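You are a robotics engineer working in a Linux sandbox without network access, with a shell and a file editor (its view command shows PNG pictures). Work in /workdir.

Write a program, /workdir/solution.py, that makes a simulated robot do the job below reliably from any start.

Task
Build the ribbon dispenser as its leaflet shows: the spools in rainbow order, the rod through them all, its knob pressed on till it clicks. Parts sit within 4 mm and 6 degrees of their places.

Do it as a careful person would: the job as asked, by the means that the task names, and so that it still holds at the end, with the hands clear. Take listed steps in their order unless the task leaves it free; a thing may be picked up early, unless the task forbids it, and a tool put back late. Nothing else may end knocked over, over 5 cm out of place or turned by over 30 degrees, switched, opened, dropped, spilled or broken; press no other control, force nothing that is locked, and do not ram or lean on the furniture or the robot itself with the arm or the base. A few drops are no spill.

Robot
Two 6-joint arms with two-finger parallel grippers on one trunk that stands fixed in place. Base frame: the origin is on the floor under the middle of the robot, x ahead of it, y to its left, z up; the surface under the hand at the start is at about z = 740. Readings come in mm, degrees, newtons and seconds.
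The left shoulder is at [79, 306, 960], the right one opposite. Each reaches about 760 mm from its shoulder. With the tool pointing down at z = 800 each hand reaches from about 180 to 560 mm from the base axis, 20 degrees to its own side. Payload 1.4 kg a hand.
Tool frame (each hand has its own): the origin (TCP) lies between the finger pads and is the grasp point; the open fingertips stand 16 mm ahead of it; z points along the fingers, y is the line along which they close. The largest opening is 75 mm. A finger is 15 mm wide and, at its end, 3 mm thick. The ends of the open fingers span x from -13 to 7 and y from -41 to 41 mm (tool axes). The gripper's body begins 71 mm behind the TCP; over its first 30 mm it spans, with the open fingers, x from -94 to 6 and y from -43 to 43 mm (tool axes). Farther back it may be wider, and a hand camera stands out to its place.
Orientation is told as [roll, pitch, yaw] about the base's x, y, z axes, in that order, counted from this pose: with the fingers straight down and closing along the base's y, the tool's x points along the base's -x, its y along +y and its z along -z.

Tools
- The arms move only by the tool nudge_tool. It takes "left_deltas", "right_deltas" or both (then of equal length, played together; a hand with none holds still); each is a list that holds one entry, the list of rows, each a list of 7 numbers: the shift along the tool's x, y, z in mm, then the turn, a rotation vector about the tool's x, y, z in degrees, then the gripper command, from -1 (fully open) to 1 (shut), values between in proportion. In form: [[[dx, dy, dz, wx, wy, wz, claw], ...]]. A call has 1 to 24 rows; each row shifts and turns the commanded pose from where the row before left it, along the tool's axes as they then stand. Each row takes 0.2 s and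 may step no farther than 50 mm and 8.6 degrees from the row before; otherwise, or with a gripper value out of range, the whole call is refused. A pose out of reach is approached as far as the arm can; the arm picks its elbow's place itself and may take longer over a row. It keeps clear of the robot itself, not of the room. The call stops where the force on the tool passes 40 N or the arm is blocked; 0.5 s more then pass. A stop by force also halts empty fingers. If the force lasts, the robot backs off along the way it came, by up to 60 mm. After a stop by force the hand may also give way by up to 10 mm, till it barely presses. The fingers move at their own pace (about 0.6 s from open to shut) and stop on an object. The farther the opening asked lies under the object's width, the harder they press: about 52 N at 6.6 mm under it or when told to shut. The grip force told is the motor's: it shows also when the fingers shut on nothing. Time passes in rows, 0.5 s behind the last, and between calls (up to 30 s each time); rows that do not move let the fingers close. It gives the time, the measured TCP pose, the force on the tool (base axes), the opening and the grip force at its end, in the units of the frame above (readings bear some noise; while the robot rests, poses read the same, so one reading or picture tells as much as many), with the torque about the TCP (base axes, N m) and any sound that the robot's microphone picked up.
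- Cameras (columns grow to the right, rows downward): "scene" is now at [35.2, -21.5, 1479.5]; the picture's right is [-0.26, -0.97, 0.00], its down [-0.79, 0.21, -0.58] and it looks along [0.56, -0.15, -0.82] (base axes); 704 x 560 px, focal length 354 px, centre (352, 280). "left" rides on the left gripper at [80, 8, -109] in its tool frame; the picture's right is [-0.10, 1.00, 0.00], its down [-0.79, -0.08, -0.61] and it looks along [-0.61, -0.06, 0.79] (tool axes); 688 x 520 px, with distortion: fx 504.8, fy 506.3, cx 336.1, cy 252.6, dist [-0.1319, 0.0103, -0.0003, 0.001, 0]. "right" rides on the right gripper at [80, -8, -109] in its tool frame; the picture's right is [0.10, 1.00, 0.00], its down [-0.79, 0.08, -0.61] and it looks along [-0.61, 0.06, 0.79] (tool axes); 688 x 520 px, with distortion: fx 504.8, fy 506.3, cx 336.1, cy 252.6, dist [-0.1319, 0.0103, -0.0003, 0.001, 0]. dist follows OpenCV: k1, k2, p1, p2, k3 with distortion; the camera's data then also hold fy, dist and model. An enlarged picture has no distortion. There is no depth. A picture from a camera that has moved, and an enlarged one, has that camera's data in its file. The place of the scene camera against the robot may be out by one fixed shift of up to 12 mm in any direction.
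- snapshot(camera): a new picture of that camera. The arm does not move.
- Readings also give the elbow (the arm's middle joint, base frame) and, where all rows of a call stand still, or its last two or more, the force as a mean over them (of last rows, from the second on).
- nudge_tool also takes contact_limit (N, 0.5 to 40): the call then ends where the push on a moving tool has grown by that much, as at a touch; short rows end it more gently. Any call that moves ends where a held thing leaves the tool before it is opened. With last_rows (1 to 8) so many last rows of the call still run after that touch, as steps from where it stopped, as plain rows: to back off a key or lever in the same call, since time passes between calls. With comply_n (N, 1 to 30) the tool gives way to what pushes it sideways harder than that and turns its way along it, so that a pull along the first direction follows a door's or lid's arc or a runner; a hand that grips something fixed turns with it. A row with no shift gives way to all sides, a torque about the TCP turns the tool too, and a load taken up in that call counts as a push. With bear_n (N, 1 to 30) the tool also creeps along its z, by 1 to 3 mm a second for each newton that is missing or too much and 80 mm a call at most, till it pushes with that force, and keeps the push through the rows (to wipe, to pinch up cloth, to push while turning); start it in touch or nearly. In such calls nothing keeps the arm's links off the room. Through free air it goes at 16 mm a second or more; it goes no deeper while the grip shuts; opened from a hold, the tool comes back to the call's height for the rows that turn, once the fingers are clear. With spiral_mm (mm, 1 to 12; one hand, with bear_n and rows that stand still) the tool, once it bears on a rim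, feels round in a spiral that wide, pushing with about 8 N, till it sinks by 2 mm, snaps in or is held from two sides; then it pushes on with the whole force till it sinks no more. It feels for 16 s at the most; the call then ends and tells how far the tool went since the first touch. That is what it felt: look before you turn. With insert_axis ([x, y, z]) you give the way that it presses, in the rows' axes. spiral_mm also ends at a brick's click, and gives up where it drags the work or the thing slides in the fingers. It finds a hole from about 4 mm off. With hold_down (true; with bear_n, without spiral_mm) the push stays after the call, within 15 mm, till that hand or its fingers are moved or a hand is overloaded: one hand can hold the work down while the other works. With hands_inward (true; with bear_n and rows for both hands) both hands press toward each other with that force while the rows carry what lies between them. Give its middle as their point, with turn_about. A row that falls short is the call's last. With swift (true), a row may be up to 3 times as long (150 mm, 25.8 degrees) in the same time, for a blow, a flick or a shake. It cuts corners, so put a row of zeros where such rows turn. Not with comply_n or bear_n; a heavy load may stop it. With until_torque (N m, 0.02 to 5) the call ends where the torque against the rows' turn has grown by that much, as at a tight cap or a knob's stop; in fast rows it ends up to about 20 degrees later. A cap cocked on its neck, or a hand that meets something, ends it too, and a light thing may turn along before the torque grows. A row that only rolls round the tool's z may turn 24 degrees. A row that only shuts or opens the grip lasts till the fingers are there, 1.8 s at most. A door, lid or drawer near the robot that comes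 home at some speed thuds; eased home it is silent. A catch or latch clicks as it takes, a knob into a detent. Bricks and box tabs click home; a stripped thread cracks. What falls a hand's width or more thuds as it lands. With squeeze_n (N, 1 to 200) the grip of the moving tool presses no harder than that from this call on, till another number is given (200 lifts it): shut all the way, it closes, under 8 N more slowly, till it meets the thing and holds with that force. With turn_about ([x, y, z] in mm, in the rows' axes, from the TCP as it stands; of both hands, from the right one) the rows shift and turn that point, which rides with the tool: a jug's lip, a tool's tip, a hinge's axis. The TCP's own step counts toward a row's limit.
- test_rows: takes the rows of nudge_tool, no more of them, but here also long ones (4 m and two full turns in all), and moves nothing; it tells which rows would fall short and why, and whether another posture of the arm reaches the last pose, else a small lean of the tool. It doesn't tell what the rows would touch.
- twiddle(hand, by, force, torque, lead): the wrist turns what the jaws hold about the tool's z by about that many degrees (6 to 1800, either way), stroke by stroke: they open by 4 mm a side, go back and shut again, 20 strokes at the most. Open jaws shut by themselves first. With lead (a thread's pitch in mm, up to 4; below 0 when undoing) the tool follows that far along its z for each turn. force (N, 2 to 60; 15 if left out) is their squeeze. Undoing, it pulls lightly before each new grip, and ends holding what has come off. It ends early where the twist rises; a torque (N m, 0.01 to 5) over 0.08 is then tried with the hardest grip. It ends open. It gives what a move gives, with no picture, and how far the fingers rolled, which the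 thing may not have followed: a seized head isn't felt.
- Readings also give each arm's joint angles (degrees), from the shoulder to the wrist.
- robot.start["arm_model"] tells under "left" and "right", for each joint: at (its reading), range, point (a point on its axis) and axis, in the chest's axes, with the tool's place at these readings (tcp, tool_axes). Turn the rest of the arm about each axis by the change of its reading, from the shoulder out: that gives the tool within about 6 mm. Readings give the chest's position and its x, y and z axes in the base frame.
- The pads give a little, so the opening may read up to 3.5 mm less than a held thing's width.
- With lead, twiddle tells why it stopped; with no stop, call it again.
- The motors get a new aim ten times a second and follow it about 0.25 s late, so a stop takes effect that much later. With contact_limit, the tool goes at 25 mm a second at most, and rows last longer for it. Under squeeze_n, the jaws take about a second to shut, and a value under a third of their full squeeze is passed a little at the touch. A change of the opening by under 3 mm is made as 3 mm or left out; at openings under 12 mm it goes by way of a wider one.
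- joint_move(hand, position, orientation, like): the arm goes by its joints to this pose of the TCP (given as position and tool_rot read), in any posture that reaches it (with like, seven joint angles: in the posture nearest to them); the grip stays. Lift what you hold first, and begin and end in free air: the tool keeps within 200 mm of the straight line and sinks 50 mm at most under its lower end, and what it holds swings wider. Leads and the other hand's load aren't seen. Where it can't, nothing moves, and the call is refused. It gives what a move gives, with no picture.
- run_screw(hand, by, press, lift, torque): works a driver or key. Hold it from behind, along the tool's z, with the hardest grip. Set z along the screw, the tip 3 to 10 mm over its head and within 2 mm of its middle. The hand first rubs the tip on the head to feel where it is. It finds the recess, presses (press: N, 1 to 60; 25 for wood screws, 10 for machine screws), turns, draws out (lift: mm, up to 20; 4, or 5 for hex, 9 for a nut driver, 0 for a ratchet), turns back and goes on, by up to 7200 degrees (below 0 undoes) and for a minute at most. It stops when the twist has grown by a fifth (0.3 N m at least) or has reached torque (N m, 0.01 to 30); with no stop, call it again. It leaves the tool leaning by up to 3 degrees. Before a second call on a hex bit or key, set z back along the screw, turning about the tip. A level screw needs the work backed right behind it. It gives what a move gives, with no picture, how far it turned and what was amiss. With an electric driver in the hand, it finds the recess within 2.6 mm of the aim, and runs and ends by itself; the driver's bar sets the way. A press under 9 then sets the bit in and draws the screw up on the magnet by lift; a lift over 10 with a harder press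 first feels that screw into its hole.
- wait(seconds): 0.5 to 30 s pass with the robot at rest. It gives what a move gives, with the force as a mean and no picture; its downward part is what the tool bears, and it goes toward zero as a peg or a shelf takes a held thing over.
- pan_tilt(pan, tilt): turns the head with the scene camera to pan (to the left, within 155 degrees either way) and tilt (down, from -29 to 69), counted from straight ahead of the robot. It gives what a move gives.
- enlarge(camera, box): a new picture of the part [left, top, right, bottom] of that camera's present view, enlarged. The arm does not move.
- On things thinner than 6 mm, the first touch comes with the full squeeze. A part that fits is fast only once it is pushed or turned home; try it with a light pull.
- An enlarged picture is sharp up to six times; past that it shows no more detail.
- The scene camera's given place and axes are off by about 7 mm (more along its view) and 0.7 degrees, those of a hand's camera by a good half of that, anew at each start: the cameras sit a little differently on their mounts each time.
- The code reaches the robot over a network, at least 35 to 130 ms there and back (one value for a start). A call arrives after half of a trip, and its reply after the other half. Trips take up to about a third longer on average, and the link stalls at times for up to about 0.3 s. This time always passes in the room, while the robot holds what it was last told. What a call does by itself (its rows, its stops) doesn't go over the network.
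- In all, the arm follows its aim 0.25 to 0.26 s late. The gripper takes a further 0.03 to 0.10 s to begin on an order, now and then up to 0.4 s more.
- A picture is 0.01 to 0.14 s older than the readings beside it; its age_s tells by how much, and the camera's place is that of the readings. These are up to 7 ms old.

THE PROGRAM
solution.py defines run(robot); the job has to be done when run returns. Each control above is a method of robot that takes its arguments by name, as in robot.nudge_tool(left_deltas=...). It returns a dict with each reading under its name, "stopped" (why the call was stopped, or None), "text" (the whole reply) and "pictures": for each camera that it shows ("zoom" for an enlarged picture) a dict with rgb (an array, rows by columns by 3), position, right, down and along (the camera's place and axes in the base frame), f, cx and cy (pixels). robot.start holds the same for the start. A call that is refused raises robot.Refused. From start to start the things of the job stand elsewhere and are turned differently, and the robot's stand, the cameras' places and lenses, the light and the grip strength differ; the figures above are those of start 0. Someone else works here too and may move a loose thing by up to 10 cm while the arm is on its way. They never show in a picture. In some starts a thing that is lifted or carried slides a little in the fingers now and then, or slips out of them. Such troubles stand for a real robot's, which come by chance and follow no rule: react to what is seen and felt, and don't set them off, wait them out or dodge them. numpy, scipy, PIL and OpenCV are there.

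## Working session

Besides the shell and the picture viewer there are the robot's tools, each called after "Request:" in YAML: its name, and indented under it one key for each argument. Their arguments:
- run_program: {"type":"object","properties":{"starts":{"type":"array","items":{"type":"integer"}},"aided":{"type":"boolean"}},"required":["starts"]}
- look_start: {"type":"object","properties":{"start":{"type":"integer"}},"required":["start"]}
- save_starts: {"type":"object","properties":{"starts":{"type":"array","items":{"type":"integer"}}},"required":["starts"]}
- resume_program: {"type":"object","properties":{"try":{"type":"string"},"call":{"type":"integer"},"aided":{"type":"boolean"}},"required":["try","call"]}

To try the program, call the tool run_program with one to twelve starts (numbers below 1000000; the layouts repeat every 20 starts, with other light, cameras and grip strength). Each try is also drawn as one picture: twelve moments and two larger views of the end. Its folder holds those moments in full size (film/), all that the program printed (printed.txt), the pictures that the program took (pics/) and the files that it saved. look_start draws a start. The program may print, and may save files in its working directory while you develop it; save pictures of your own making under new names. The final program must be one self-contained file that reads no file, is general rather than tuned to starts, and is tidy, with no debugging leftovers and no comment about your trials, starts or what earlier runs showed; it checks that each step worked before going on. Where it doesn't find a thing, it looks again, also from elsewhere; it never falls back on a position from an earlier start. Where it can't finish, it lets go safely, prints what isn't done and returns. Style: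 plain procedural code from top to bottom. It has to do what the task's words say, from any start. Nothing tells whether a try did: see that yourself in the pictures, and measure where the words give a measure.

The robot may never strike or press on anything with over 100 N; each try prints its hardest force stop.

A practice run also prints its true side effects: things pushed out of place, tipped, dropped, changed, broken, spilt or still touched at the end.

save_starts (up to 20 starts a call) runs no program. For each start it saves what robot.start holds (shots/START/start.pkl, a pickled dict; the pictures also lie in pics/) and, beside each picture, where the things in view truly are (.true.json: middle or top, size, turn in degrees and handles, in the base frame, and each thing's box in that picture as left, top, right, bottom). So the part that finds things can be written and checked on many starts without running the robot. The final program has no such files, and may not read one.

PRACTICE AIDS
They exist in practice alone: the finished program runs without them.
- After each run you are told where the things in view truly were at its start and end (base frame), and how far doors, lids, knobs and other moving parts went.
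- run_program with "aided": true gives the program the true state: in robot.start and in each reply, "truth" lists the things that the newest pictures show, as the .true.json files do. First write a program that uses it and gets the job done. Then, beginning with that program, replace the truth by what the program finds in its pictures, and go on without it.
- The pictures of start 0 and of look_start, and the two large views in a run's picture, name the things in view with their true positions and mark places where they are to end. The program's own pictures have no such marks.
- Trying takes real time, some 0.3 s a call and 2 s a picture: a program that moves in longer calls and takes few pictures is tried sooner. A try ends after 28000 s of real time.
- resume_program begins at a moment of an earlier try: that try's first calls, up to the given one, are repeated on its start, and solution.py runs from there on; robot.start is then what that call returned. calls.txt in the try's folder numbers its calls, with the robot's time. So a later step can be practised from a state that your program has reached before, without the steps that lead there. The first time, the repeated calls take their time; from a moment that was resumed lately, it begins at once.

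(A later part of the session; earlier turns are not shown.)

Request:
run_program:
  starts: [0]

```text
start 0: the program ran to its end; ended at 42 s after 51 calls; force stops 0; side effects: none; picture: runs/003_start0/film.png
truly, at the start (base frame, mm): wooden end plate middle [445.0, 240.0, 788.0], turned -90.0 degrees; wooden end plate middle [445.0, 195.0, 788.0], turned -90.0 degrees; white divider middle [490.0, 140.0, 783.0], turned -90.0 degrees; white divider middle [490.0, 95.0, 783.0], turned -90.0 degrees; white divider middle [490.0, 50.0, 783.0], turned -90.0 degrees; white divider middle [395.0, 140.0, 783.0], turned -90.0 degrees; white divider middle [395.0, 95.0, 783.0], turned -90.0 degrees; red satin spool middle [390.0, -390.0, 774.0], turned 180.0 degrees; orange satin spool middle [490.0, -320.0, 774.0], turned 180.0 degrees; yellow satin spool middle [390.0, -460.0, 774.0], turned 180.0 degrees; green satin spool middle [490.0, -460.0, 774.0], turned 180.0 degrees; blue satin spool middle [390.0, -320.0, 774.0], turned 180.0 degrees; purple satin spool middle [490.0, -390.0, 774.0], turned 180.0 degrees; wooden spool rod middle [285.0, -129.0, 762.0], turned -16.0 degrees; teal notched rail middle [310.0, -385.0, 756.0], turned -90.0 degrees; teal notched rail middle [260.0, -385.0, 756.0], turned -90.0 degrees
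truly, at the end (base frame, mm): wooden end plate middle [445.0, 240.0, 788.0], turned -90.0 degrees; wooden end plate middle [445.0, 195.0, 788.0], turned -90.0 degrees; white divider middle [490.0, 140.0, 783.0], turned -90.0 degrees; white divider middle [490.0, 95.0, 783.0], turned -90.0 degrees; white divider middle [490.0, 50.0, 783.0], turned -90.0 degrees; white divider middle [395.0, 140.0, 783.0], turned -90.0 degrees; white divider middle [395.0, 95.0, 783.0], turned -90.0 degrees; red satin spool middle [390.0, -390.0, 774.0], turned 180.0 degrees; orange satin spool middle [490.0, -320.0, 774.0], turned 180.0 degrees; yellow satin spool middle [390.0, -460.0, 774.0], turned 180.0 degrees; green satin spool middle [490.0, -460.0, 774.0], turned 180.0 degrees; blue satin spool middle [390.0, -320.0, 774.0], turned 180.0 degrees; purple satin spool middle [490.0, -390.0, 774.0], turned 180.0 degrees; wooden spool rod middle [285.0, -129.0, 762.0], turned -16.0 degrees; teal notched rail middle [310.0, -385.0, 756.0], turned -90.0 degrees; teal notched rail middle [260.0, -385.0, 756.0], turned -90.0 degrees
, 917.8] [0.4, 0.4, 0.4] [5.9, 2.9, 0.8] 74.9 None
[1, 0, 0] 18.0 [330.2, -128.8, 917.8] [0.4, 0.4, 0.3] [1.5, 1.1, -0.9] 74.9 None
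[1, 0, 0] 18.8 [328.9, -128.4, 917.8] [0.4, 0.5, 0.4] [-1.5, -0.1, -0.7] 74.9 None
[1, 0, 0] 19.6 [327.6, -129.2, 918.2] [0.4, 0.5, 0.4] [-2.3, -1.2, -1.3] 74.9 None
[1, 0, 0] 20.3 [327.9, -129.5, 918.2] [0.4, 0.4, 0.4] [1.1, 0.6, 0.1] 74.9 None
[1, 0, 0] 21.1 [325.9, -129.7, 917.5] [0.4, 0.4, 0.4] [2.0, 0.4, 1.1] 74.9 None
[1, 0, 0] 22.1 [325.4, -129.3, 917.8] [0.4, 0.5, 0.4] [0.6, 0.3, -1.2] 74.9 None
[1, 0, 0] 22.9 [325.4, -129.4, 917.9] [0.4, 0.4, 0.4] [2.2, 0.3, 0.2] 74.9 None
[-1, 0, 0] 23.6 [325.9, -129.5, 918.1] [0.5, 0.3, 0.3] [-0.7, -0.1, -0.2] 74.9 None
[-1, 0, 0] 24.4 [326.6, -129.4, 918.8] [0.5, 0.2, 0.3] [-1.1, -0.7, -1.2] 74.9 None
[-1, 0, 0] 25.2 [327.7, -128.7, 919.2] [0.6, 0.1, 0.3] [-0.8, -0.1, 0.4] 74.9 None
[-1, 0, 0] 26.0 [328.3, -128.9, 919.8] [0.6, 0.0, 0.3] [-1.6, -0.7, 0.5] 74.9 None
[-1, 0, 0] 26.8 [329.5, -129.4, 919.4] [0.6, 0.1, 0.3] [-5.1, -1.4, -1.8] 74.9 None
[-1, 0, 0] 27.6 [330.2, -129.3, 919.4] [0.6, 0.1, 0.3] [-2.8, -0.8, -2.0] 74.9 None
[-1, 0, 0] 28.3 [332.0, -127.8, 919.8] [0.6, 0.1, 0.3] [-0.8, -0.7, 0.0] 74.9 None
[0, 0, 1] 29.1 [332.7, -128.2, 919.6] [0.7, -0.1, 0.3] [-0.4, -0.4, 0.3] 74.9 None
[0, 0, 1] 29.9 [332.6, -128.2, 919.0] [0.7, -0.1, 0.3] [0.1, 0.9, 1.1] 74.9 None
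[0, 0, 1] 30.7 [332.8, -128.6, 918.2] [0.7, -0.1, 0.3] [-0.1, -0.8, 0.5] 74.9 None
[0, 0, 1] 31.5 [332.7, -128.6, 917.7] [0.7, -0.1, 0.3] [-0.2, 0.2, 0.6] 74.9 None
[0, 0, 1] 32.2 [332.9, -128.4, 917.0] [0.7, -0.2, 0.3] [0.0, 0.0, 1.1] 74.9 None
[0, 0, 1] 33.0 [332.9, -128.3, 915.3] [0.7, -0.1, 0.3] [0.0, 0.2, 1.1] 74.9 None
[0, 0, 1] 34.0 [331.9, -128.7, 914.2] [0.6, 0.0, 0.3] [-0.5, -0.3, -0.7] 74.9 None
[0, 0, -1] 34.8 [331.7, -128.6, 914.2] [0.6, 0.0, 0.3] [-1.5, 0.4, -0.2] 74.9 None
[0, 0, -1] 35.6 [331.2, -128.5, 914.5] [0.5, 0.1, 0.4] [-1.4, -0.6, 0.0] 74.9 None
[0, 0, -1] 36.4 [330.7, -128.8, 914.8] [0.5, 0.2, 0.4] [-0.7, -0.1, -0.6] 74.9 None
[0, 0, -1] 37.1 [331.4, -128.3, 915.6] [0.6, 0.1, 0.4] [-1.3, -0.6, 0.0] 74.9 None
[0, 0, -1] 37.9 [331.0, -128.6, 916.0] [0.5, 0.2, 0.4] [-0.6, -0.7, -0.6] 74.9 None
[0, 0, -1] 38.7 [330.9, -128.8, 916.6] [0.5, 0.3, 0.4] [-4.5, -3.1, -1.1] 74.9 None
[0, 0, -1] 39.5 [331.8, -128.8, 917.8] [0.5, 0.2, 0.3] [-2.0, -0.2, -1.0] 74.9 None
17.85926914215088
wait 42.1 [331.6, -128.7, 918.0] [0.5, 0.2, 0.3] [0.2, 0.2, -0.1] 74.9 None
every row is in reach
['Refused', 'start']
```

```bash
cd /workdir; d=$(ls -d runs/* | tail -1); cat $d/printed.txt; ls $d/pics | wc -l
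```

```text
0.44834375381469727 dict_keys(['stopped', 'text', 'clock', 'left_position', 'left_tool_rot', 'left_ft_force', 'left_mean force', 'left_wrist_torque', 'left_width', 'left_gripper_force', 'left_joint angles', 'left_elbow', 'right_position', 'right_tool_rot', 'right_ft_force', 'right_mean force', 'right_wrist_torque', 'right_width', 'right_gripper_force', 'right_joint angles', 'right_elbow', "right joints allow a turn about the tool's z of", 'chest position', 'chest axes', 'head pan, tilt', 'pictures']) <class 'dict'> dict_keys([])
clock: 0.8
left_position: [303.0, 394.9, 966.9]
left_tool_rot: [0.6, -0.1, 0.1]
left_ft_force: [-0.3, -0.7, -0.6]
left_mean force: [-0.02, 0.14, 0.17]
left_wrist_torque: [0.0, -0.03, 0.0]
left_width: 74.9
left_gripper_force: 0.0
left_joint angles: [-18.0, 6.3, 0.0, 100.9, 72.5, 90.5, -17.9]
left_elbow: [106.9, 315.2, 1221.9]
right_position: [333.3, -330.2, 967.9]
right_tool_rot: [0.2, 0.0, 0.3]
right_ft_force: [0.0, 0.1, -0.1]
right_mean force: [-0.12, -0.15, -0.02]
right_wrist_torque: [-0.02, -0.05, 0.04]
right_width: 74.9
right_gripper_force: 0.0
right_joint angles: [-5.5, 10.2, 0.0, 96.2, 73.6, 89.8, -5.8]
right_elbow: [125.9, -306.1, 1220.1]
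right joints allow a turn about the tool's z of: [130.0, -110.0]
chest position: [0.1, 0.1, 960.0]
chest axes: [[1.0, 0.0, 0.0], [0.0, 1.0, 0.0], [0.0, 0.0, 1.0]]
head pan, tilt: [-14.9, 54.7]
still 1.6 [333.3, -330.2, 967.9] [0.2, 0.0, 0.3] [-0.4, -0.2, 0.7] 74.9 None
still 2.4 [333.3, -330.2, 967.9] [0.2, 0.0, 0.3] [0.8, 0.8, -0.9] 74.9 None
still 3.1 [333.3, -330.2, 967.9] [0.2, 0.0, 0.3] [-0.2, 0.6, 0.2] 74.9 None
y200 4.7 [330.5, -128.6, 920.8] [0.5, 0.2, 0.4] [-4.9, -3.6, -1.1] 74.9 None
clock: 4.7
left_position: [302.9, 395.2, 966.9]
left_tool_rot: [0.6, -0.1, 0.1]
left_ft_force: [0.0, 0.0, 0.1]
left_wrist_torque: [0.0, 0.02, -0.02]
left_width: 74.9
left_gripper_force: 0.0
left_joint angles: [-18.0, 6.3, 0.0, 100.9, 72.5, 90.5, -17.9]
left_elbow: [106.9, 315.2, 1221.9]
right_position: [330.5, -128.6, 920.8]
right_tool_rot: [0.5, 0.2, 0.4]
right_ft_force: [-4.9, -3.6, -1.1]
right_wrist_torque: [0.08, -0.01, 0.06]
right_width: 74.9
right_gripper_force: 0.0
right_joint angles: [28.4, 20.0, 0.0, 94.6, 65.4, 89.4, 27.9]
right_elbow: [157.0, -248.1, 1207.9]
right joints allow a turn about the tool's z of: [90.0, -150.0]
chest position: [0.1, 0.1, 960.0]
chest axes: [[1.0, 0.0, 0.0], [0.0, 1.0, 0.0], [0.0, 0.0, 1.0]]
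head pan, tilt: [-14.9, 54.7]
still 5.5 [331.2, -128.5, 921.2] [0.7, 0.0, 0.4] [0.1, 0.1, 0.2] 74.9 None
still 6.3 [331.2, -128.5, 921.2] [0.6, 0.0, 0.4] [0.3, -0.7, 1.0] 74.9 None
[0, 1, 0] 7.1 [331.2, -128.5, 921.2] [0.6, 0.0, 0.4] [-0.3, -0.4, -0.5] 74.9 None
[0, 1, 0] 7.8 [331.2, -127.6, 920.0] [0.6, 0.2, 0.4] [3.2, 1.6, 0.4] 74.9 None
[0, 1, 0] 8.6 [330.8, -127.2, 919.8] [0.5, 0.2, 0.4] [-1.9, -0.7, -0.7] 74.9 None
[0, 1, 0] 9.4 [330.5, -126.3, 919.8] [0.5, 0.2, 0.3] [-1.7, -1.4, 0.2] 74.9 None
[0, 1, 0] 10.2 [330.7, -124.9, 919.6] [0.6, 0.2, 0.4] [-1.6, -1.3, -0.1] 74.9 None
[0, 1, 0] 10.9 [330.4, -124.1, 919.5] [0.6, 0.2, 0.3] [-1.8, -2.1, -0.4] 74.9 None
[0, 1, 0] 11.7 [331.3, -122.8, 919.1] [0.6, 0.2, 0.3] [-5.0, -3.2, -0.9] 74.9 None
[0, -1, 0] 12.5 [332.1, -123.9, 919.2] [0.6, 0.2, 0.2] [0.0, 1.0, 0.3] 74.9 None
[0, -1, 0] 13.3 [332.1, -124.0, 919.1] [0.6, 0.2, 0.2] [-1.4, -0.2, 0.5] 74.9 None
[0, -1, 0] 14.1 [331.9, -124.9, 918.6] [0.5, 0.3, 0.2] [0.7, 1.5, 0.7] 74.9 None
[0, -1, 0] 14.9 [332.0, -126.0, 918.3] [0.5, 0.3, 0.3] [0.4, 0.9, -0.6] 74.9 None
[0, -1, 0] 15.7 [331.3, -126.1, 917.6] [0.4, 0.4, 0.3] [1.2, 1.6, 0.7] 74.9 None
[0, -1, 0] 16.4 [331.4, -128.0, 917.6] [0.5, 0.4, 0.3] [4.8, 3.2, 1.3] 74.9 None
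[0, -1, 0] 17.2 [330.1, -128.1, 917.8] [0.4, 0.4, 0.4] [5.9, 2.9, 0.8] 74.9 None
[1, 0, 0] 18.0 [330.2, -128.8, 917.8] [0.4, 0.4, 0.3] [1.5, 1.1, -0.9] 74.9 None
[1, 0, 0] 18.8 [328.9, -128.4, 917.8] [0.4, 0.5, 0.4] [-1.5, -0.1, -0.7] 74.9 None
[1, 0, 0] 19.6 [327.6, -129.2, 918.2] [0.4, 0.5, 0.4] [-2.3, -1.2, -1.3] 74.9 None
[1, 0, 0] 20.3 [327.9, -129.5, 918.2] [0.4, 0.4, 0.4] [1.1, 0.6, 0.1] 74.9 None
[1, 0, 0] 21.1 [325.9, -129.7, 917.5] [0.4, 0.4, 0.4] [2.0, 0.4, 1.1] 74.9 None
[1, 0, 0] 22.1 [325.4, -129.3, 917.8] [0.4, 0.5, 0.4] [0.6, 0.3, -1.2] 74.9 None
[1, 0, 0] 22.9 [325.4, -129.4, 917.9] [0.4, 0.4, 0.4] [2.2, 0.3, 0.2] 74.9 None
[-1, 0, 0] 23.6 [325.9, -129.5, 918.1] [0.5, 0.3, 0.3] [-0.7, -0.1, -0.2] 74.9 None
[-1, 0, 0] 24.4 [326.6, -129.4, 918.8] [0.5, 0.2, 0.3] [-1.1, -0.7, -1.2] 74.9 None
[-1, 0, 0] 25.2 [327.7, -128.7, 919.2] [0.6, 0.1, 0.3] [-0.8, -0.1, 0.4] 74.9 None
[-1, 0, 0] 26.0 [328.3, -128.9, 919.8] [0.6, 0.0, 0.3] [-1.6, -0.7, 0.5] 74.9 None
[-1, 0, 0] 26.8 [329.5, -129.4, 919.4] [0.6, 0.1, 0.3] [-5.1, -1.4, -1.8] 74.9 None
[-1, 0, 0] 27.6 [330.2, -129.3, 919.4] [0.6, 0.1, 0.3] [-2.8, -0.8, -2.0] 74.9 None
[-1, 0, 0] 28.3 [332.0, -127.8, 919.8] [0.6, 0.1, 0.3] [-0.8, -0.7, 0.0] 74.9 None
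[0, 0, 1] 29.1 [332.7, -128.2, 919.6] [0.7, -0.1, 0.3] [-0.4, -0.4, 0.3] 74.9 None
[0, 0, 1] 29.9 [332.6, -128.2, 919.0] [0.7, -0.1, 0.3] [0.1, 0.9, 1.1] 74.9 None
[0, 0, 1] 30.7 [332.8, -128.6, 918.2] [0.7, -0.1, 0.3] [-0.1, -0.8, 0.5] 74.9 None
[0, 0, 1] 31.5 [332.7, -128.6, 917.7] [0.7, -0.1, 0.3] [-0.2, 0.2, 0.6] 74.9 None
[0, 0, 1] 32.2 [332.9, -128.4, 917.0] [0.7, -0.2, 0.3] [0.0, 0.0, 1.1] 74.9 None
[0, 0, 1] 33.0 [332.9, -128.3, 915.3] [0.7, -0.1, 0.3] [0.0, 0.2, 1.1] 74.9 None
[0, 0, 1] 34.0 [331.9, -128.7, 914.2] [0.6, 0.0, 0.3] [-0.5, -0.3, -0.7] 74.9 None
[0, 0, -1] 34.8 [331.7, -128.6, 914.2] [0.6, 0.0, 0.3] [-1.5, 0.4, -0.2] 74.9 None
[0, 0, -1] 35.6 [331.2, -128.5, 914.5] [0.5, 0.1, 0.4] [-1.4, -0.6, 0.0] 74.9 None
[0, 0, -1] 36.4 [330.7, -128.8, 914.8] [0.5, 0.2, 0.4] [-0.7, -0.1, -0.6] 74.9 None
[0, 0, -1] 37.1 [331.4, -128.3, 915.6] [0.6, 0.1, 0.4] [-1.3, -0.6, 0.0] 74.9 None
[0, 0, -1] 37.9 [331.0, -128.6, 916.0] [0.5, 0.2, 0.4] [-0.6, -0.7, -0.6] 74.9 None
[0, 0, -1] 38.7 [330.9, -128.8, 916.6] [0.5, 0.3, 0.4] [-4.5, -3.1, -1.1] 74.9 None
[0, 0, -1] 39.5 [331.8, -128.8, 917.8] [0.5, 0.2, 0.3] [-2.0, -0.2, -1.0] 74.9 None
17.85926914215088
wait 42.1 [331.6, -128.7, 918.0] [0.5, 0.2, 0.3] [0.2, 0.2, -0.1] 74.9 None
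every row is in reach
['Refused', 'start']
6
```

```bash
mkdir -p /workdir/dev; cd /workdir/dev; cat > kin.py <<'EOF'
import numpy as np, pickle
from scipy.spatial.transform import Rotation as Rot
R0=np.diag([-1.,1,-1])
def rv(v): return Rot.from_rotvec(v).as_matrix()
def rpy(r,p,y): return Rot.from_euler('xyz',[r,p,y],degrees=True).as_matrix()@R0
def fk(m,q):
    R=np.eye(3);t=np.array([0,0,960.]);P=[];A=[]
    for i in range(7):
        if i==2: continue
        a=np.array(m['axis'][i]);a=a/np.linalg.norm(a);p=np.array(m['point'][i])
        P.append(R@p+t);A.append(R@a)
        r=rv(a*np.radians(q[i]-m['at'][i]))
        t=t+R@(p-r@p);R=R@r
    return R@np.array(m['tcp'])+t,R@np.array(m['tool_axes']).T,np.array(P),np.array(A)
def ik(m,p,R,q=None):
    q=np.array(m['at'] if q is None else q,float);lo,hi=np.array(m['range']).T
    idx=[0,1,3,4,5,6]
    for it in range(80):
        t,r,P,A=fk(m,q)
        e=np.r_[p-t,200*Rot.from_matrix(R@r.T).as_rotvec()]
        if np.linalg.norm(e)<0.1: break
        J=np.vstack([np.cross(A,t-P).T,200*A.T])
        d=np.linalg.solve(J.T@J+30*np.eye(6),J.T@e)
        d*=min(1,0.3/np.abs(d).max())
        q[idx]+=np.degrees(d);q=np.clip(q,lo,hi)
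    return q,np.linalg.norm(e)
if __name__=='__main__':
    M=pickle.load(open('../shots/0/start.pkl','rb'))['arm_model']
    np.set_printoptions(precision=0,suppress=True,linewidth=200)
    for p in [(545,-170),(495,-220),(445,-220),(545,-120),(495,-190),(545,-140),(445,-190),(590,100),(545,290),(345,145),(395,340)]:
        print(p)
        for pit in (0,15,30,45,60,75):
            q,e=ik(M['left'],np.array([*p,825.]),rpy(0,-pit,0))
            print('   ',pit,q,round(e,1))
EOF
python3 kin.py; python3 - <<'EOF'
import pickle,numpy as np
np.set_printoptions(precision=1,suppress=True,linewidth=200)
d=pickle.load(open('/workdir/shots/0/start.pkl','rb'))
c=d['pictures']['scene']
def bp(u,v,z,f=c['f'],cx=c['cx'],cy=c['cy']):
    r=c['along']+c['right']*(u-cx)/f+c['down']*(v-cy)/f
    return c['position']+r*(z-c['position'][2])/r[2]
import json
j=json.load(open('/workdir/runs/002_start0/pics/007_zoom.json'));print(j)
for u,v in [(759,217),(1289,95),(1374,310),(810,450),(813,255),(841,383),(1267,150),(1311,270)]:
    print(bp(u-704,v,762,j['f'],j['cx'],j['cy']))
for s in range(20):
    d=pickle.load(open(f'/workdir/shots/{s}/start.pkl','rb'))
    print(s,d['left_position'],d['right_position'],d['pictures']['scene']['position'],d['pictures']['scene']['f'],d['pictures']['left']['f'],d['head pan, tilt'])
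EOF
```

```text
(545, -170)
    0 [42. 73.  0. 29. 68. 90. 43.] 142.9
    15 [ 44.  86.   0.   2.  76. 100.  43.] 115.6
    30 [ 47.  82.   0.  10.  62. 111.  42.] 75.4
    45 [ 50.  78.   0.  22.  45. 122.  39.] 40.4
    60 [ 52.  91.   0.   3.  39. 133.  33.] 4.9
    75 [ 54.  74.   0.  50. -10. 142.  20.] 0.0
(495, -220)
    0 [47. 86.  0.  2. 85. 90. 48.] 154.3
    15 [ 50.  82.   0.  10.  73. 101.  49.] 118.0
    30 [ 53.  78.   0.  19.  60. 113.  48.] 85.4
    45 [ 56.  75.   0.  30.  41. 125.  44.] 44.0
    60 [ 59.  89.   0.   6.  41. 138.  39.] 21.5
    75 [ 61.  82.   0.  33.   4. 148.  25.] 0.0
(445, -220)
    0 [50. 83.  0.  9. 83. 90. 51.] 127.4
    15 [ 53.  77.   0.  19.  71. 102.  52.] 95.1
    30 [ 57.  74.   0.  27.  59. 115.  52.] 60.3
    45 [ 60.  87.   0.   3.  62. 128.  50.] 31.4
    60 [ 63.  83.   0.  18.  41. 141.  44.] 2.2
    75 [ 66.  73.   0.  51.  -1. 152.  30.] 0.0
(545, -120)
    0 [38. 74.  0. 27. 72. 90. 39.] 123.5
    15 [ 41.  85.   0.   2.  77. 100.  40.] 86.3
    30 [ 44.  82.   0.   9.  64. 110.  39.] 46.3
    45 [ 47.  78.   0.  22.  45. 121.  37.] 6.6
    60 [ 49.  65.   0.  56.  10. 131.  30.] 0.1
    75 [ 51.  64.   0.  72. -23. 139.  18.] 0.0
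(495, -190)
    0 [46. 86.  0.  2. 86. 90. 46.] 135.9
    15 [ 48.  82.   0.   9.  74. 101.  47.] 99.8
    30 [ 51.  78.   0.  19.  61. 113.  47.] 64.7
    45 [ 54.  74.   0.  30.  40. 124.  43.] 23.1
    60 [ 57.  79.   0.  28.  31. 137.  38.] 0.0
    75 [ 60.  71.   0.  56.  -9. 147.  24.] 0.0
(545, -140)
    0 [40. 73.  0. 28. 71. 90. 41.] 131.6
    15 [ 42.  86.   0.   2.  77. 100.  41.] 97.8
    30 [ 45.  82.   0.  10.  63. 111.  40.] 57.9
    45 [ 48.  78.   0.  22.  45. 121.  38.] 19.9
    60 [ 50.  70.   0.  45.  16. 132.  31.] 0.0
    75 [ 53.  68.   0.  65. -18. 140.  19.] 0.0
(445, -190)
    0 [49. 83.  0.  8. 85. 90. 49.] 108.9
    15 [ 52.  77.   0.  19.  72. 102.  51.] 74.6
    30 [ 55.  73.   0.  27.  59. 114.  51.] 38.7
    45 [ 59.  86.   0.   4.  62. 127.  49.] 9.0
    60 [ 62.  67.   0.  50.  24. 140.  43.] 0.0
    75 [ 64.  65.   0.  67. -11. 151.  28.] 0.0
(590, 100)
    0 [19. 77.  0. 19. 80. 90. 19.] 66.3
    15 [21. 76.  0. 19. 70. 95. 20.] 21.7
    30 [ 22.  57.   0.  57.  37. 101.  20.] 0.0
    45 [ 24.  46.   0.  84.   7. 107.  18.] 0.0
    60 [ 26.  43.   0. 101. -22. 112.  14.] 0.1
    75 [ 28.  47.   0. 111. -52. 117.   8.] 0.0
(545, 290)
    0 [ 1. 75.  0. 21. 84. 90.  1.] 9.5
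    15 [ 1. 50.  0. 69. 47. 90.  1.] 0.0
    30 [ 1. 37.  0. 94. 19. 91.  1.] 0.0
    45 [  1.  30.   0. 113.  -9.  91.   1.] 0.0
    60 [  2.  30.   0. 128. -38.  91.   1.] 0.0
    75 [  2.  38.   0. 137. -70.  92.   0.] 0.0
(345, 145)
    0 [ 25.  28.   0. 106.  46.  90.  25.] 0.0
    15 [ 29.  17.   0. 121.  29.  97.  28.] 0.0
    30 [ 33.   9.   0. 135.  10. 106.  29.] 0.0
    45 [ 38.   5.   0. 148. -11. 116.  29.] 0.0
    60 [ 44.   9.   0. 160. -40. 127.  25.] 0.0
    75 [ 49.  29.   0. 167. -84. 137.  16.] 0.0
(395, 340)
    0 [ -6.  32.   0. 100.  48.  90.  -6.] 0.0
    15 [ -7.  20.   0. 118.  28.  88.  -7.] 0.0
    30 [ -8.  10.   0. 135.   6.  86.  -7.] 0.0
    45 [ -9.   5.   0. 150. -20.  84.  -6.] 0.0
    60 [-11.  10.   0. 164. -53.  81.  -5.] 0.0
    75 [-12.  33.   0. 172. -88.  78.  -3.] 66.2
{'position': [35.2, -21.5, 1479.5], 'right': [-0.2566, -0.9665, 0.0], 'down': [-0.7893, 0.2095, -0.5772], 'along': [0.5579, -0.1481, -0.8166], 'f': 2074.2, 'cx': 334.4, 'cy': 30.7, 'age_s': 0.032}
[466.1 -20.8 762. ]
[ 467.2 -243.7  762. ]
[ 364.2 -243.1  762. ]
[363.2 -21.  762. ]
[443.7 -38.2 762. ]
[386.8 -37.6 762. ]
[ 444.  -226.3  762. ]
[ 387.1 -225.4  762. ]
0 [303.0, 394.9, 966.9] [333.3, -330.4, 967.9] [  35.2  -21.5 1479.5] 353.6 504.8 [-14.9, 54.7]
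1 [322.8, 87.2, 967.7] [299.4, -148.5, 1001.6] [  23.1   -9.7 1466.1] 268.6 504.8 [-7.9, 64.7]
2 [265.3, 66.8, 968.1] [290.7, -164.7, 1022.0] [  26.7  -11.  1469.2] 324.3 504.8 [-8.6, 62.2]
3 [289.3, 420.2, 966.7] [336.9, -204.5, 968.0] [  36.6  -10.6 1478.6] 336.1 504.8 [-7.3, 55.3]
4 [285.2, 430.1, 966.5] [234.9, -496.5, 967.5] [  36.5  -23.7 1481.7] 293.8 504.8 [-16.1, 53.3]
5 [313.7, 111.8, 992.9] [348.5, -187.2, 967.8] [  23.8  -10.  1466.7] 302.5 504.8 [-8.1, 64.2]
6 [254.9, 471.3, 966.6] [312.1, -116.3, 968.0] [  28.8    6.4 1470.6] 315.3 504.8 [4.9, 61.1]
7 [306.7, 130.7, 1010.6] [307.7, -128.2, 967.8] [  23.7   -8.7 1466.5] 334.7 504.8 [-7.1, 64.3]
8 [292.6, 413.8, 966.2] [364.4, -232.5, 967.4] [  22.1  -13.6 1465.9] 325.4 504.8 [-11.3, 64.9]
9 [271.5, 449.0, 966.2] [306.2, -131.1, 967.8] [  36.8  -16.6 1480. ] 296.8 504.8 [-11.3, 54.4]
10 [296.9, 400.5, 964.5] [208.6, -513.8, 968.4] [  33.7  -29.5 1480.5] 326.3 504.8 [-20.3, 54.0]
11 [270.2, 450.4, 1008.3] [300.1, -145.2, 1024.1] [  39.     3.7 1480.7] 265.5 504.8 [2.5, 53.9]
12 [272.7, 446.0, 994.3] [298.2, -148.9, 967.9] [  36.7  -18.9 1480.4] 265.4 504.8 [-12.9, 54.1]
13 [254.6, 472.2, 966.8] [321.9, -86.3, 967.7] [  26.7    0.6 1468.5] 351.6 504.8 [0.5, 62.8]
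14 [289.6, 421.0, 967.6] [322.7, -227.7, 1015.5] [  27.5  -17.1 1470.9] 352.5 504.8 [-13.0, 60.9]
15 [248.4, 111.4, 1023.8] [307.2, -130.8, 968.1] [  23.5   -2.  1466. ] 355.6 504.8 [-1.7, 64.8]
16 [273.3, 445.1, 1006.7] [336.6, -205.6, 967.7] [  27.    -5.6 1468.9] 277.8 504.8 [-4.4, 62.4]
17 [289.4, 420.8, 999.2] [311.6, -241.5, 968.1] [  30.9  -17.9 1474.2] 356.5 504.8 [-13.1, 58.5]
18 [262.7, 71.3, 1011.4] [331.0, -214.7, 988.4] [  22.6  -18.8 1467.3] 342.7 504.8 [-15.3, 63.7]
19 [302.9, 394.7, 966.5] [273.2, -284.7, 1009.4] [  34.4  -23.1 1479.1] 351.6 504.8 [-16.0, 55.0]
```

```bash
cd /workdir; cat > solution.py <<'EOF'
import numpy as np, json, time, pickle
from scipy.spatial.transform import Rotation as Rot
R0=np.diag([-1.,1,-1])
def rpy(r,p,y): return Rot.from_euler('xyz',[r,p,y],degrees=True).as_matrix()@R0
S={}
def go(robot,h,p,R,g=-1):
    for k in range(2):
        r=S['r'];p0=np.array(r[h+'_position']);Ra=rpy(*r[h+'_tool_rot'])
        w=Rot.from_matrix(Ra.T@R).as_rotvec();d=np.array(p)-p0
        if k and np.linalg.norm(d)<5: break
        n=int(max(np.linalg.norm(d)/30,np.degrees(np.linalg.norm(w))/7)+1)
        rows=[]
        for i in range(n):
            Ri=Ra@Rot.from_rotvec(w*i/n).as_matrix()
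            rows.append([*(Ri.T@d/n),*np.degrees(w/n),g])
        rows=np.array(rows).tolist()
        for i in range(0,n,24): S['r']=robot.nudge_tool(**{h+'_deltas':[rows[i:i+24]]})
    r=S['r'];print(h,p,r[h+'_position'],r[h+'_tool_rot'],r['stopped'])
L=[]
def shot(robot,cam,tag,boxes=()):
    r=robot.snapshot(camera=cam);L.append((tag,cam,r['pictures'][cam],{k:v for k,v in S['r'].items() if k!='pictures'}))
    for b in boxes:
        r=robot.enlarge(camera=cam,box=b);L.append((tag+'z',cam,r['pictures']['zoom'],{k:v for k,v in S['r'].items() if k!='pictures'}))
def run(robot):
    S['r']=robot.start
    t=time.time()
    Z=[[172,60,516,320]]
    for tag,p,R in [('base1',(400,-130,860),rpy(0,0,0)),('base2',(400,-180,820),rpy(0,-20,0)),('base3',(400,-80,820),rpy(0,-20,0)),
                    ('base4',(415,-190,830),rpy(0,0,90)),('base5',(400,-130,860),rpy(0,0,45)),
                    ('spool1',(400,-390,880),rpy(0,0,0)),('spool2',(400,-440,850),rpy(0,0,80)),('spool3',(380,-330,850),rpy(0,-20,-50)),
                    ('rail1',(310,-385,860),rpy(0,0,0)),('rail2',(290,-460,820),rpy(0,-25,0)),('rail3',(290,-310,820),rpy(0,-25,0)),
                    ('rod1',(300,-200,820),rpy(0,-20,0)),('rod2',(300,-60,820),rpy(0,-20,0)),('knob0',(310,40,820),rpy(0,0,70))]:
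        go(robot,'right',p,R);shot(robot,'right',tag,Z)
    go(robot,'right',(300,-100,950),rpy(0,0,0));go(robot,'right',(250,-450,950),rpy(0,0,0))
    for tag,p,R in [('pl1',(430,230,900),rpy(0,0,0)),('pl2',(445,260,870),rpy(0,0,-80)),('pl3',(430,140,880),rpy(0,0,-45)),('dv1',(400,100,880),rpy(0,-10,0)),
                    ('dv2',(400,90,870),rpy(0,0,60)),('knob1',(320,80,820),rpy(0,-15,0)),('knob2',(310,80,830),rpy(0,0,-80))]:
        go(robot,'left',p,R);shot(robot,'left',tag,Z)
    go(robot,'left',(300,150,950),rpy(0,0,0));go(robot,'left',(250,450,950),rpy(0,0,0))
    shot(robot,'scene','scene',[[175,285,295,380],[295,275,415,370],[410,245,520,335],[255,345,375,420],[330,335,440,410],[430,305,545,390],[170,240,560,470]])
    print(time.time()-t)
    pickle.dump(L,open('data.pkl','wb'))
EOF
```

```text
(no output)
```

Request:
run_program:
  starts: [0]

```text
start 0: the program ran to its end; ended at 66 s after 77 calls; force stops 0; side effects: none; picture: runs/004_start0/film.png
truly, at the start (base frame, mm): wooden end plate middle [445.0, 240.0, 788.0], turned -90.0 degrees; wooden end plate middle [445.0, 195.0, 788.0], turned -90.0 degrees; white divider middle [490.0, 140.0, 783.0], turned -90.0 degrees; white divider middle [490.0, 95.0, 783.0], turned -90.0 degrees; white divider middle [490.0, 50.0, 783.0], turned -90.0 degrees; white divider middle [395.0, 140.0, 783.0], turned -90.0 degrees; white divider middle [395.0, 95.0, 783.0], turned -90.0 degrees; red satin spool middle [390.0, -390.0, 774.0], turned 180.0 degrees; orange satin spool middle [490.0, -320.0, 774.0], turned 180.0 degrees; yellow satin spool middle [390.0, -460.0, 774.0], turned 180.0 degrees; green satin spool middle [490.0, -460.0, 774.0], turned 180.0 degrees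; blue satin spool middle [390.0, -320.0, 774.0], turned 180.0 degrees; purple satin spool middle [490.0, -390.0, 774.0], turned 180.0 degrees; wooden spool rod middle [285.0, -129.0, 762.0], turned -16.0 degrees; teal notched rail middle [310.0, -385.0, 756.0], turned -90.0 degrees; teal notched rail middle [260.0, -385.0, 756.0], turned -90.0 degrees
truly, at the end (base frame, mm): wooden end plate middle [445.0, 240.0, 788.0], turned -90.0 degrees; wooden end plate middle [445.0, 195.0, 788.0], turned -90.0 degrees; white divider middle [490.0, 140.0, 783.0], turned -90.0 degrees; white divider middle [490.0, 95.0, 783.0], turned -90.0 degrees; white divider middle [490.0, 50.0, 783.0], turned -90.0 degrees; white divider middle [395.0, 140.0, 783.0], turned -90.0 degrees; white divider middle [395.0, 95.0, 783.0], turned -90.0 degrees; red satin spool middle [390.0, -390.0, 774.0], turned 180.0 degrees; orange satin spool middle [490.0, -320.0, 774.0], turned 180.0 degrees; yellow satin spool middle [390.0, -460.0, 774.0], turned 180.0 degrees; green satin spool middle [490.0, -460.0, 774.0], turned 180.0 degrees; blue satin spool middle [390.0, -320.0, 774.0], turned 180.0 degrees; purple satin spool middle [490.0, -390.0, 774.0], turned 180.0 degrees; wooden spool rod middle [285.0, -129.0, 762.0], turned -16.0 degrees; teal notched rail middle [310.0, -385.0, 756.0], turned -90.0 degrees; teal notched rail middle [260.0, -385.0, 756.0], turned -90.0 degrees
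right (400, -130, 860) [398.1, -131.4, 861.0] [0.5, 0.2, 0.3] None
right (400, -180, 820) [400.3, -180.6, 820.9] [-0.2, -20.2, 0.1] None
right (400, -80, 820) [399.8, -77.4, 823.1] [0.5, -20.1, 0.1] None
right (415, -190, 830) [414.7, -188.9, 832.3] [0.1, 0.0, 89.7] None
right (400, -130, 860) [399.9, -133.2, 860.2] [-0.3, -0.3, 44.8] None
right (400, -390, 880) [399.5, -389.4, 880.2] [-0.3, 0.5, 0.2] None
right (400, -440, 850) [401.1, -439.0, 848.7] [0.3, -0.1, 79.7] None
right (380, -330, 850) [377.5, -331.5, 850.1] [0.3, -19.8, -49.6] None
right (310, -385, 860) [310.0, -383.6, 860.2] [-0.4, -0.3, 0.0] None
right (290, -460, 820) [291.3, -460.4, 817.9] [0.0, -24.5, -0.2] None
right (290, -310, 820) [290.6, -309.9, 821.9] [0.1, -25.4, -0.1] None
right (300, -200, 820) [296.9, -201.0, 819.8] [-0.1, -20.2, 0.1] None
right (300, -60, 820) [303.4, -60.5, 820.8] [0.3, -19.7, 0.1] None
right (310, 40, 820) [310.8, 41.2, 821.3] [-0.5, 0.2, 69.6] None
right (300, -100, 950) [299.1, -100.0, 949.2] [0.0, 0.3, 0.3] None
right (250, -450, 950) [251.9, -450.5, 949.4] [0.5, -0.5, -0.2] None
left (430, 230, 900) [430.3, 232.4, 902.4] [0.1, -0.3, 0.1] None
left (445, 260, 870) [443.7, 258.4, 866.1] [-0.4, 0.1, -80.1] None
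left (430, 140, 880) [431.6, 140.4, 881.1] [0.0, -0.8, -45.1] None
left (400, 100, 880) [398.4, 99.3, 879.3] [0.4, -9.3, -0.1] None
left (400, 90, 870) [401.1, 88.3, 871.4] [-0.1, -0.4, 59.6] None
left (320, 80, 820) [320.6, 82.2, 818.5] [-0.2, -14.6, 0.7] None
left (310, 80, 830) [310.0, 78.0, 832.3] [0.6, -0.4, -80.1] None
left (300, 150, 950) [300.3, 149.7, 945.4] [0.3, 0.5, -0.3] None
left (250, 450, 950) [250.1, 448.5, 951.4] [0.1, 0.0, 0.1] None
58.74340534210205
```

```bash
cd /workdir; ls runs/004_start0 . ; cp runs/004_start0/data.pkl dev/d4.pkl 2>/dev/null || cp data.pkl dev/d4.pkl; cat > dev/sheet.py <<'EOF'
import cv2,numpy as np
def sheet(ims,out,cols=3,size=(688,520),labels=None):
    t=[]
    for i,im in enumerate(ims):
        im=cv2.resize(np.ascontiguousarray(im),size,interpolation=cv2.INTER_AREA)
        if labels: cv2.putText(im,str(labels[i]),(4,16),0,0.55,(255,255,0),1)
        t.append(im)
    while len(t)%cols: t.append(np.zeros_like(t[0]))
    cv2.imwrite(out,np.vstack([np.hstack(t[i:i+cols]) for i in range(0,len(t),cols)])[:,:,::-1])
EOF
cd dev; python3 -c "
import pickle;from sheet import *
L=pickle.load(open('d4.pkl','rb'))
D={l[0]:l[2] for l in L}
for out,ks in (('a',['base1','base2','base4','base2z','base3z','base4z']),('b',['pl2','pl3','dv2','pl2z','rail2z','spool2z'])):
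    sheet([D[k]['rgb'] for k in ks],f'../pics/{out}.png',labels=ks)
print({k:v for k,v in D['base2z'].items() if k!='rgb'},D['base2z']['rgb'].shape)
"
```

```text
.:
dev
pics
runs
shots
solution.py
start0

runs/004_start0:
calls.txt
data.pkl
film
film.png
pics
printed.txt
solution.py
{'position': array([ 287.2, -188.7,  895. ]), 'right': array([-0.0919,  0.9951, -0.0363]), 'down': array([0.5277, 0.0796, 0.8457]), 'along': array([ 0.8444,  0.0586, -0.5325]), 'f': 972.5, 'cx': 328.1, 'cy': 383.8, 'age_s': 0.04} (516, 688, 3)
```

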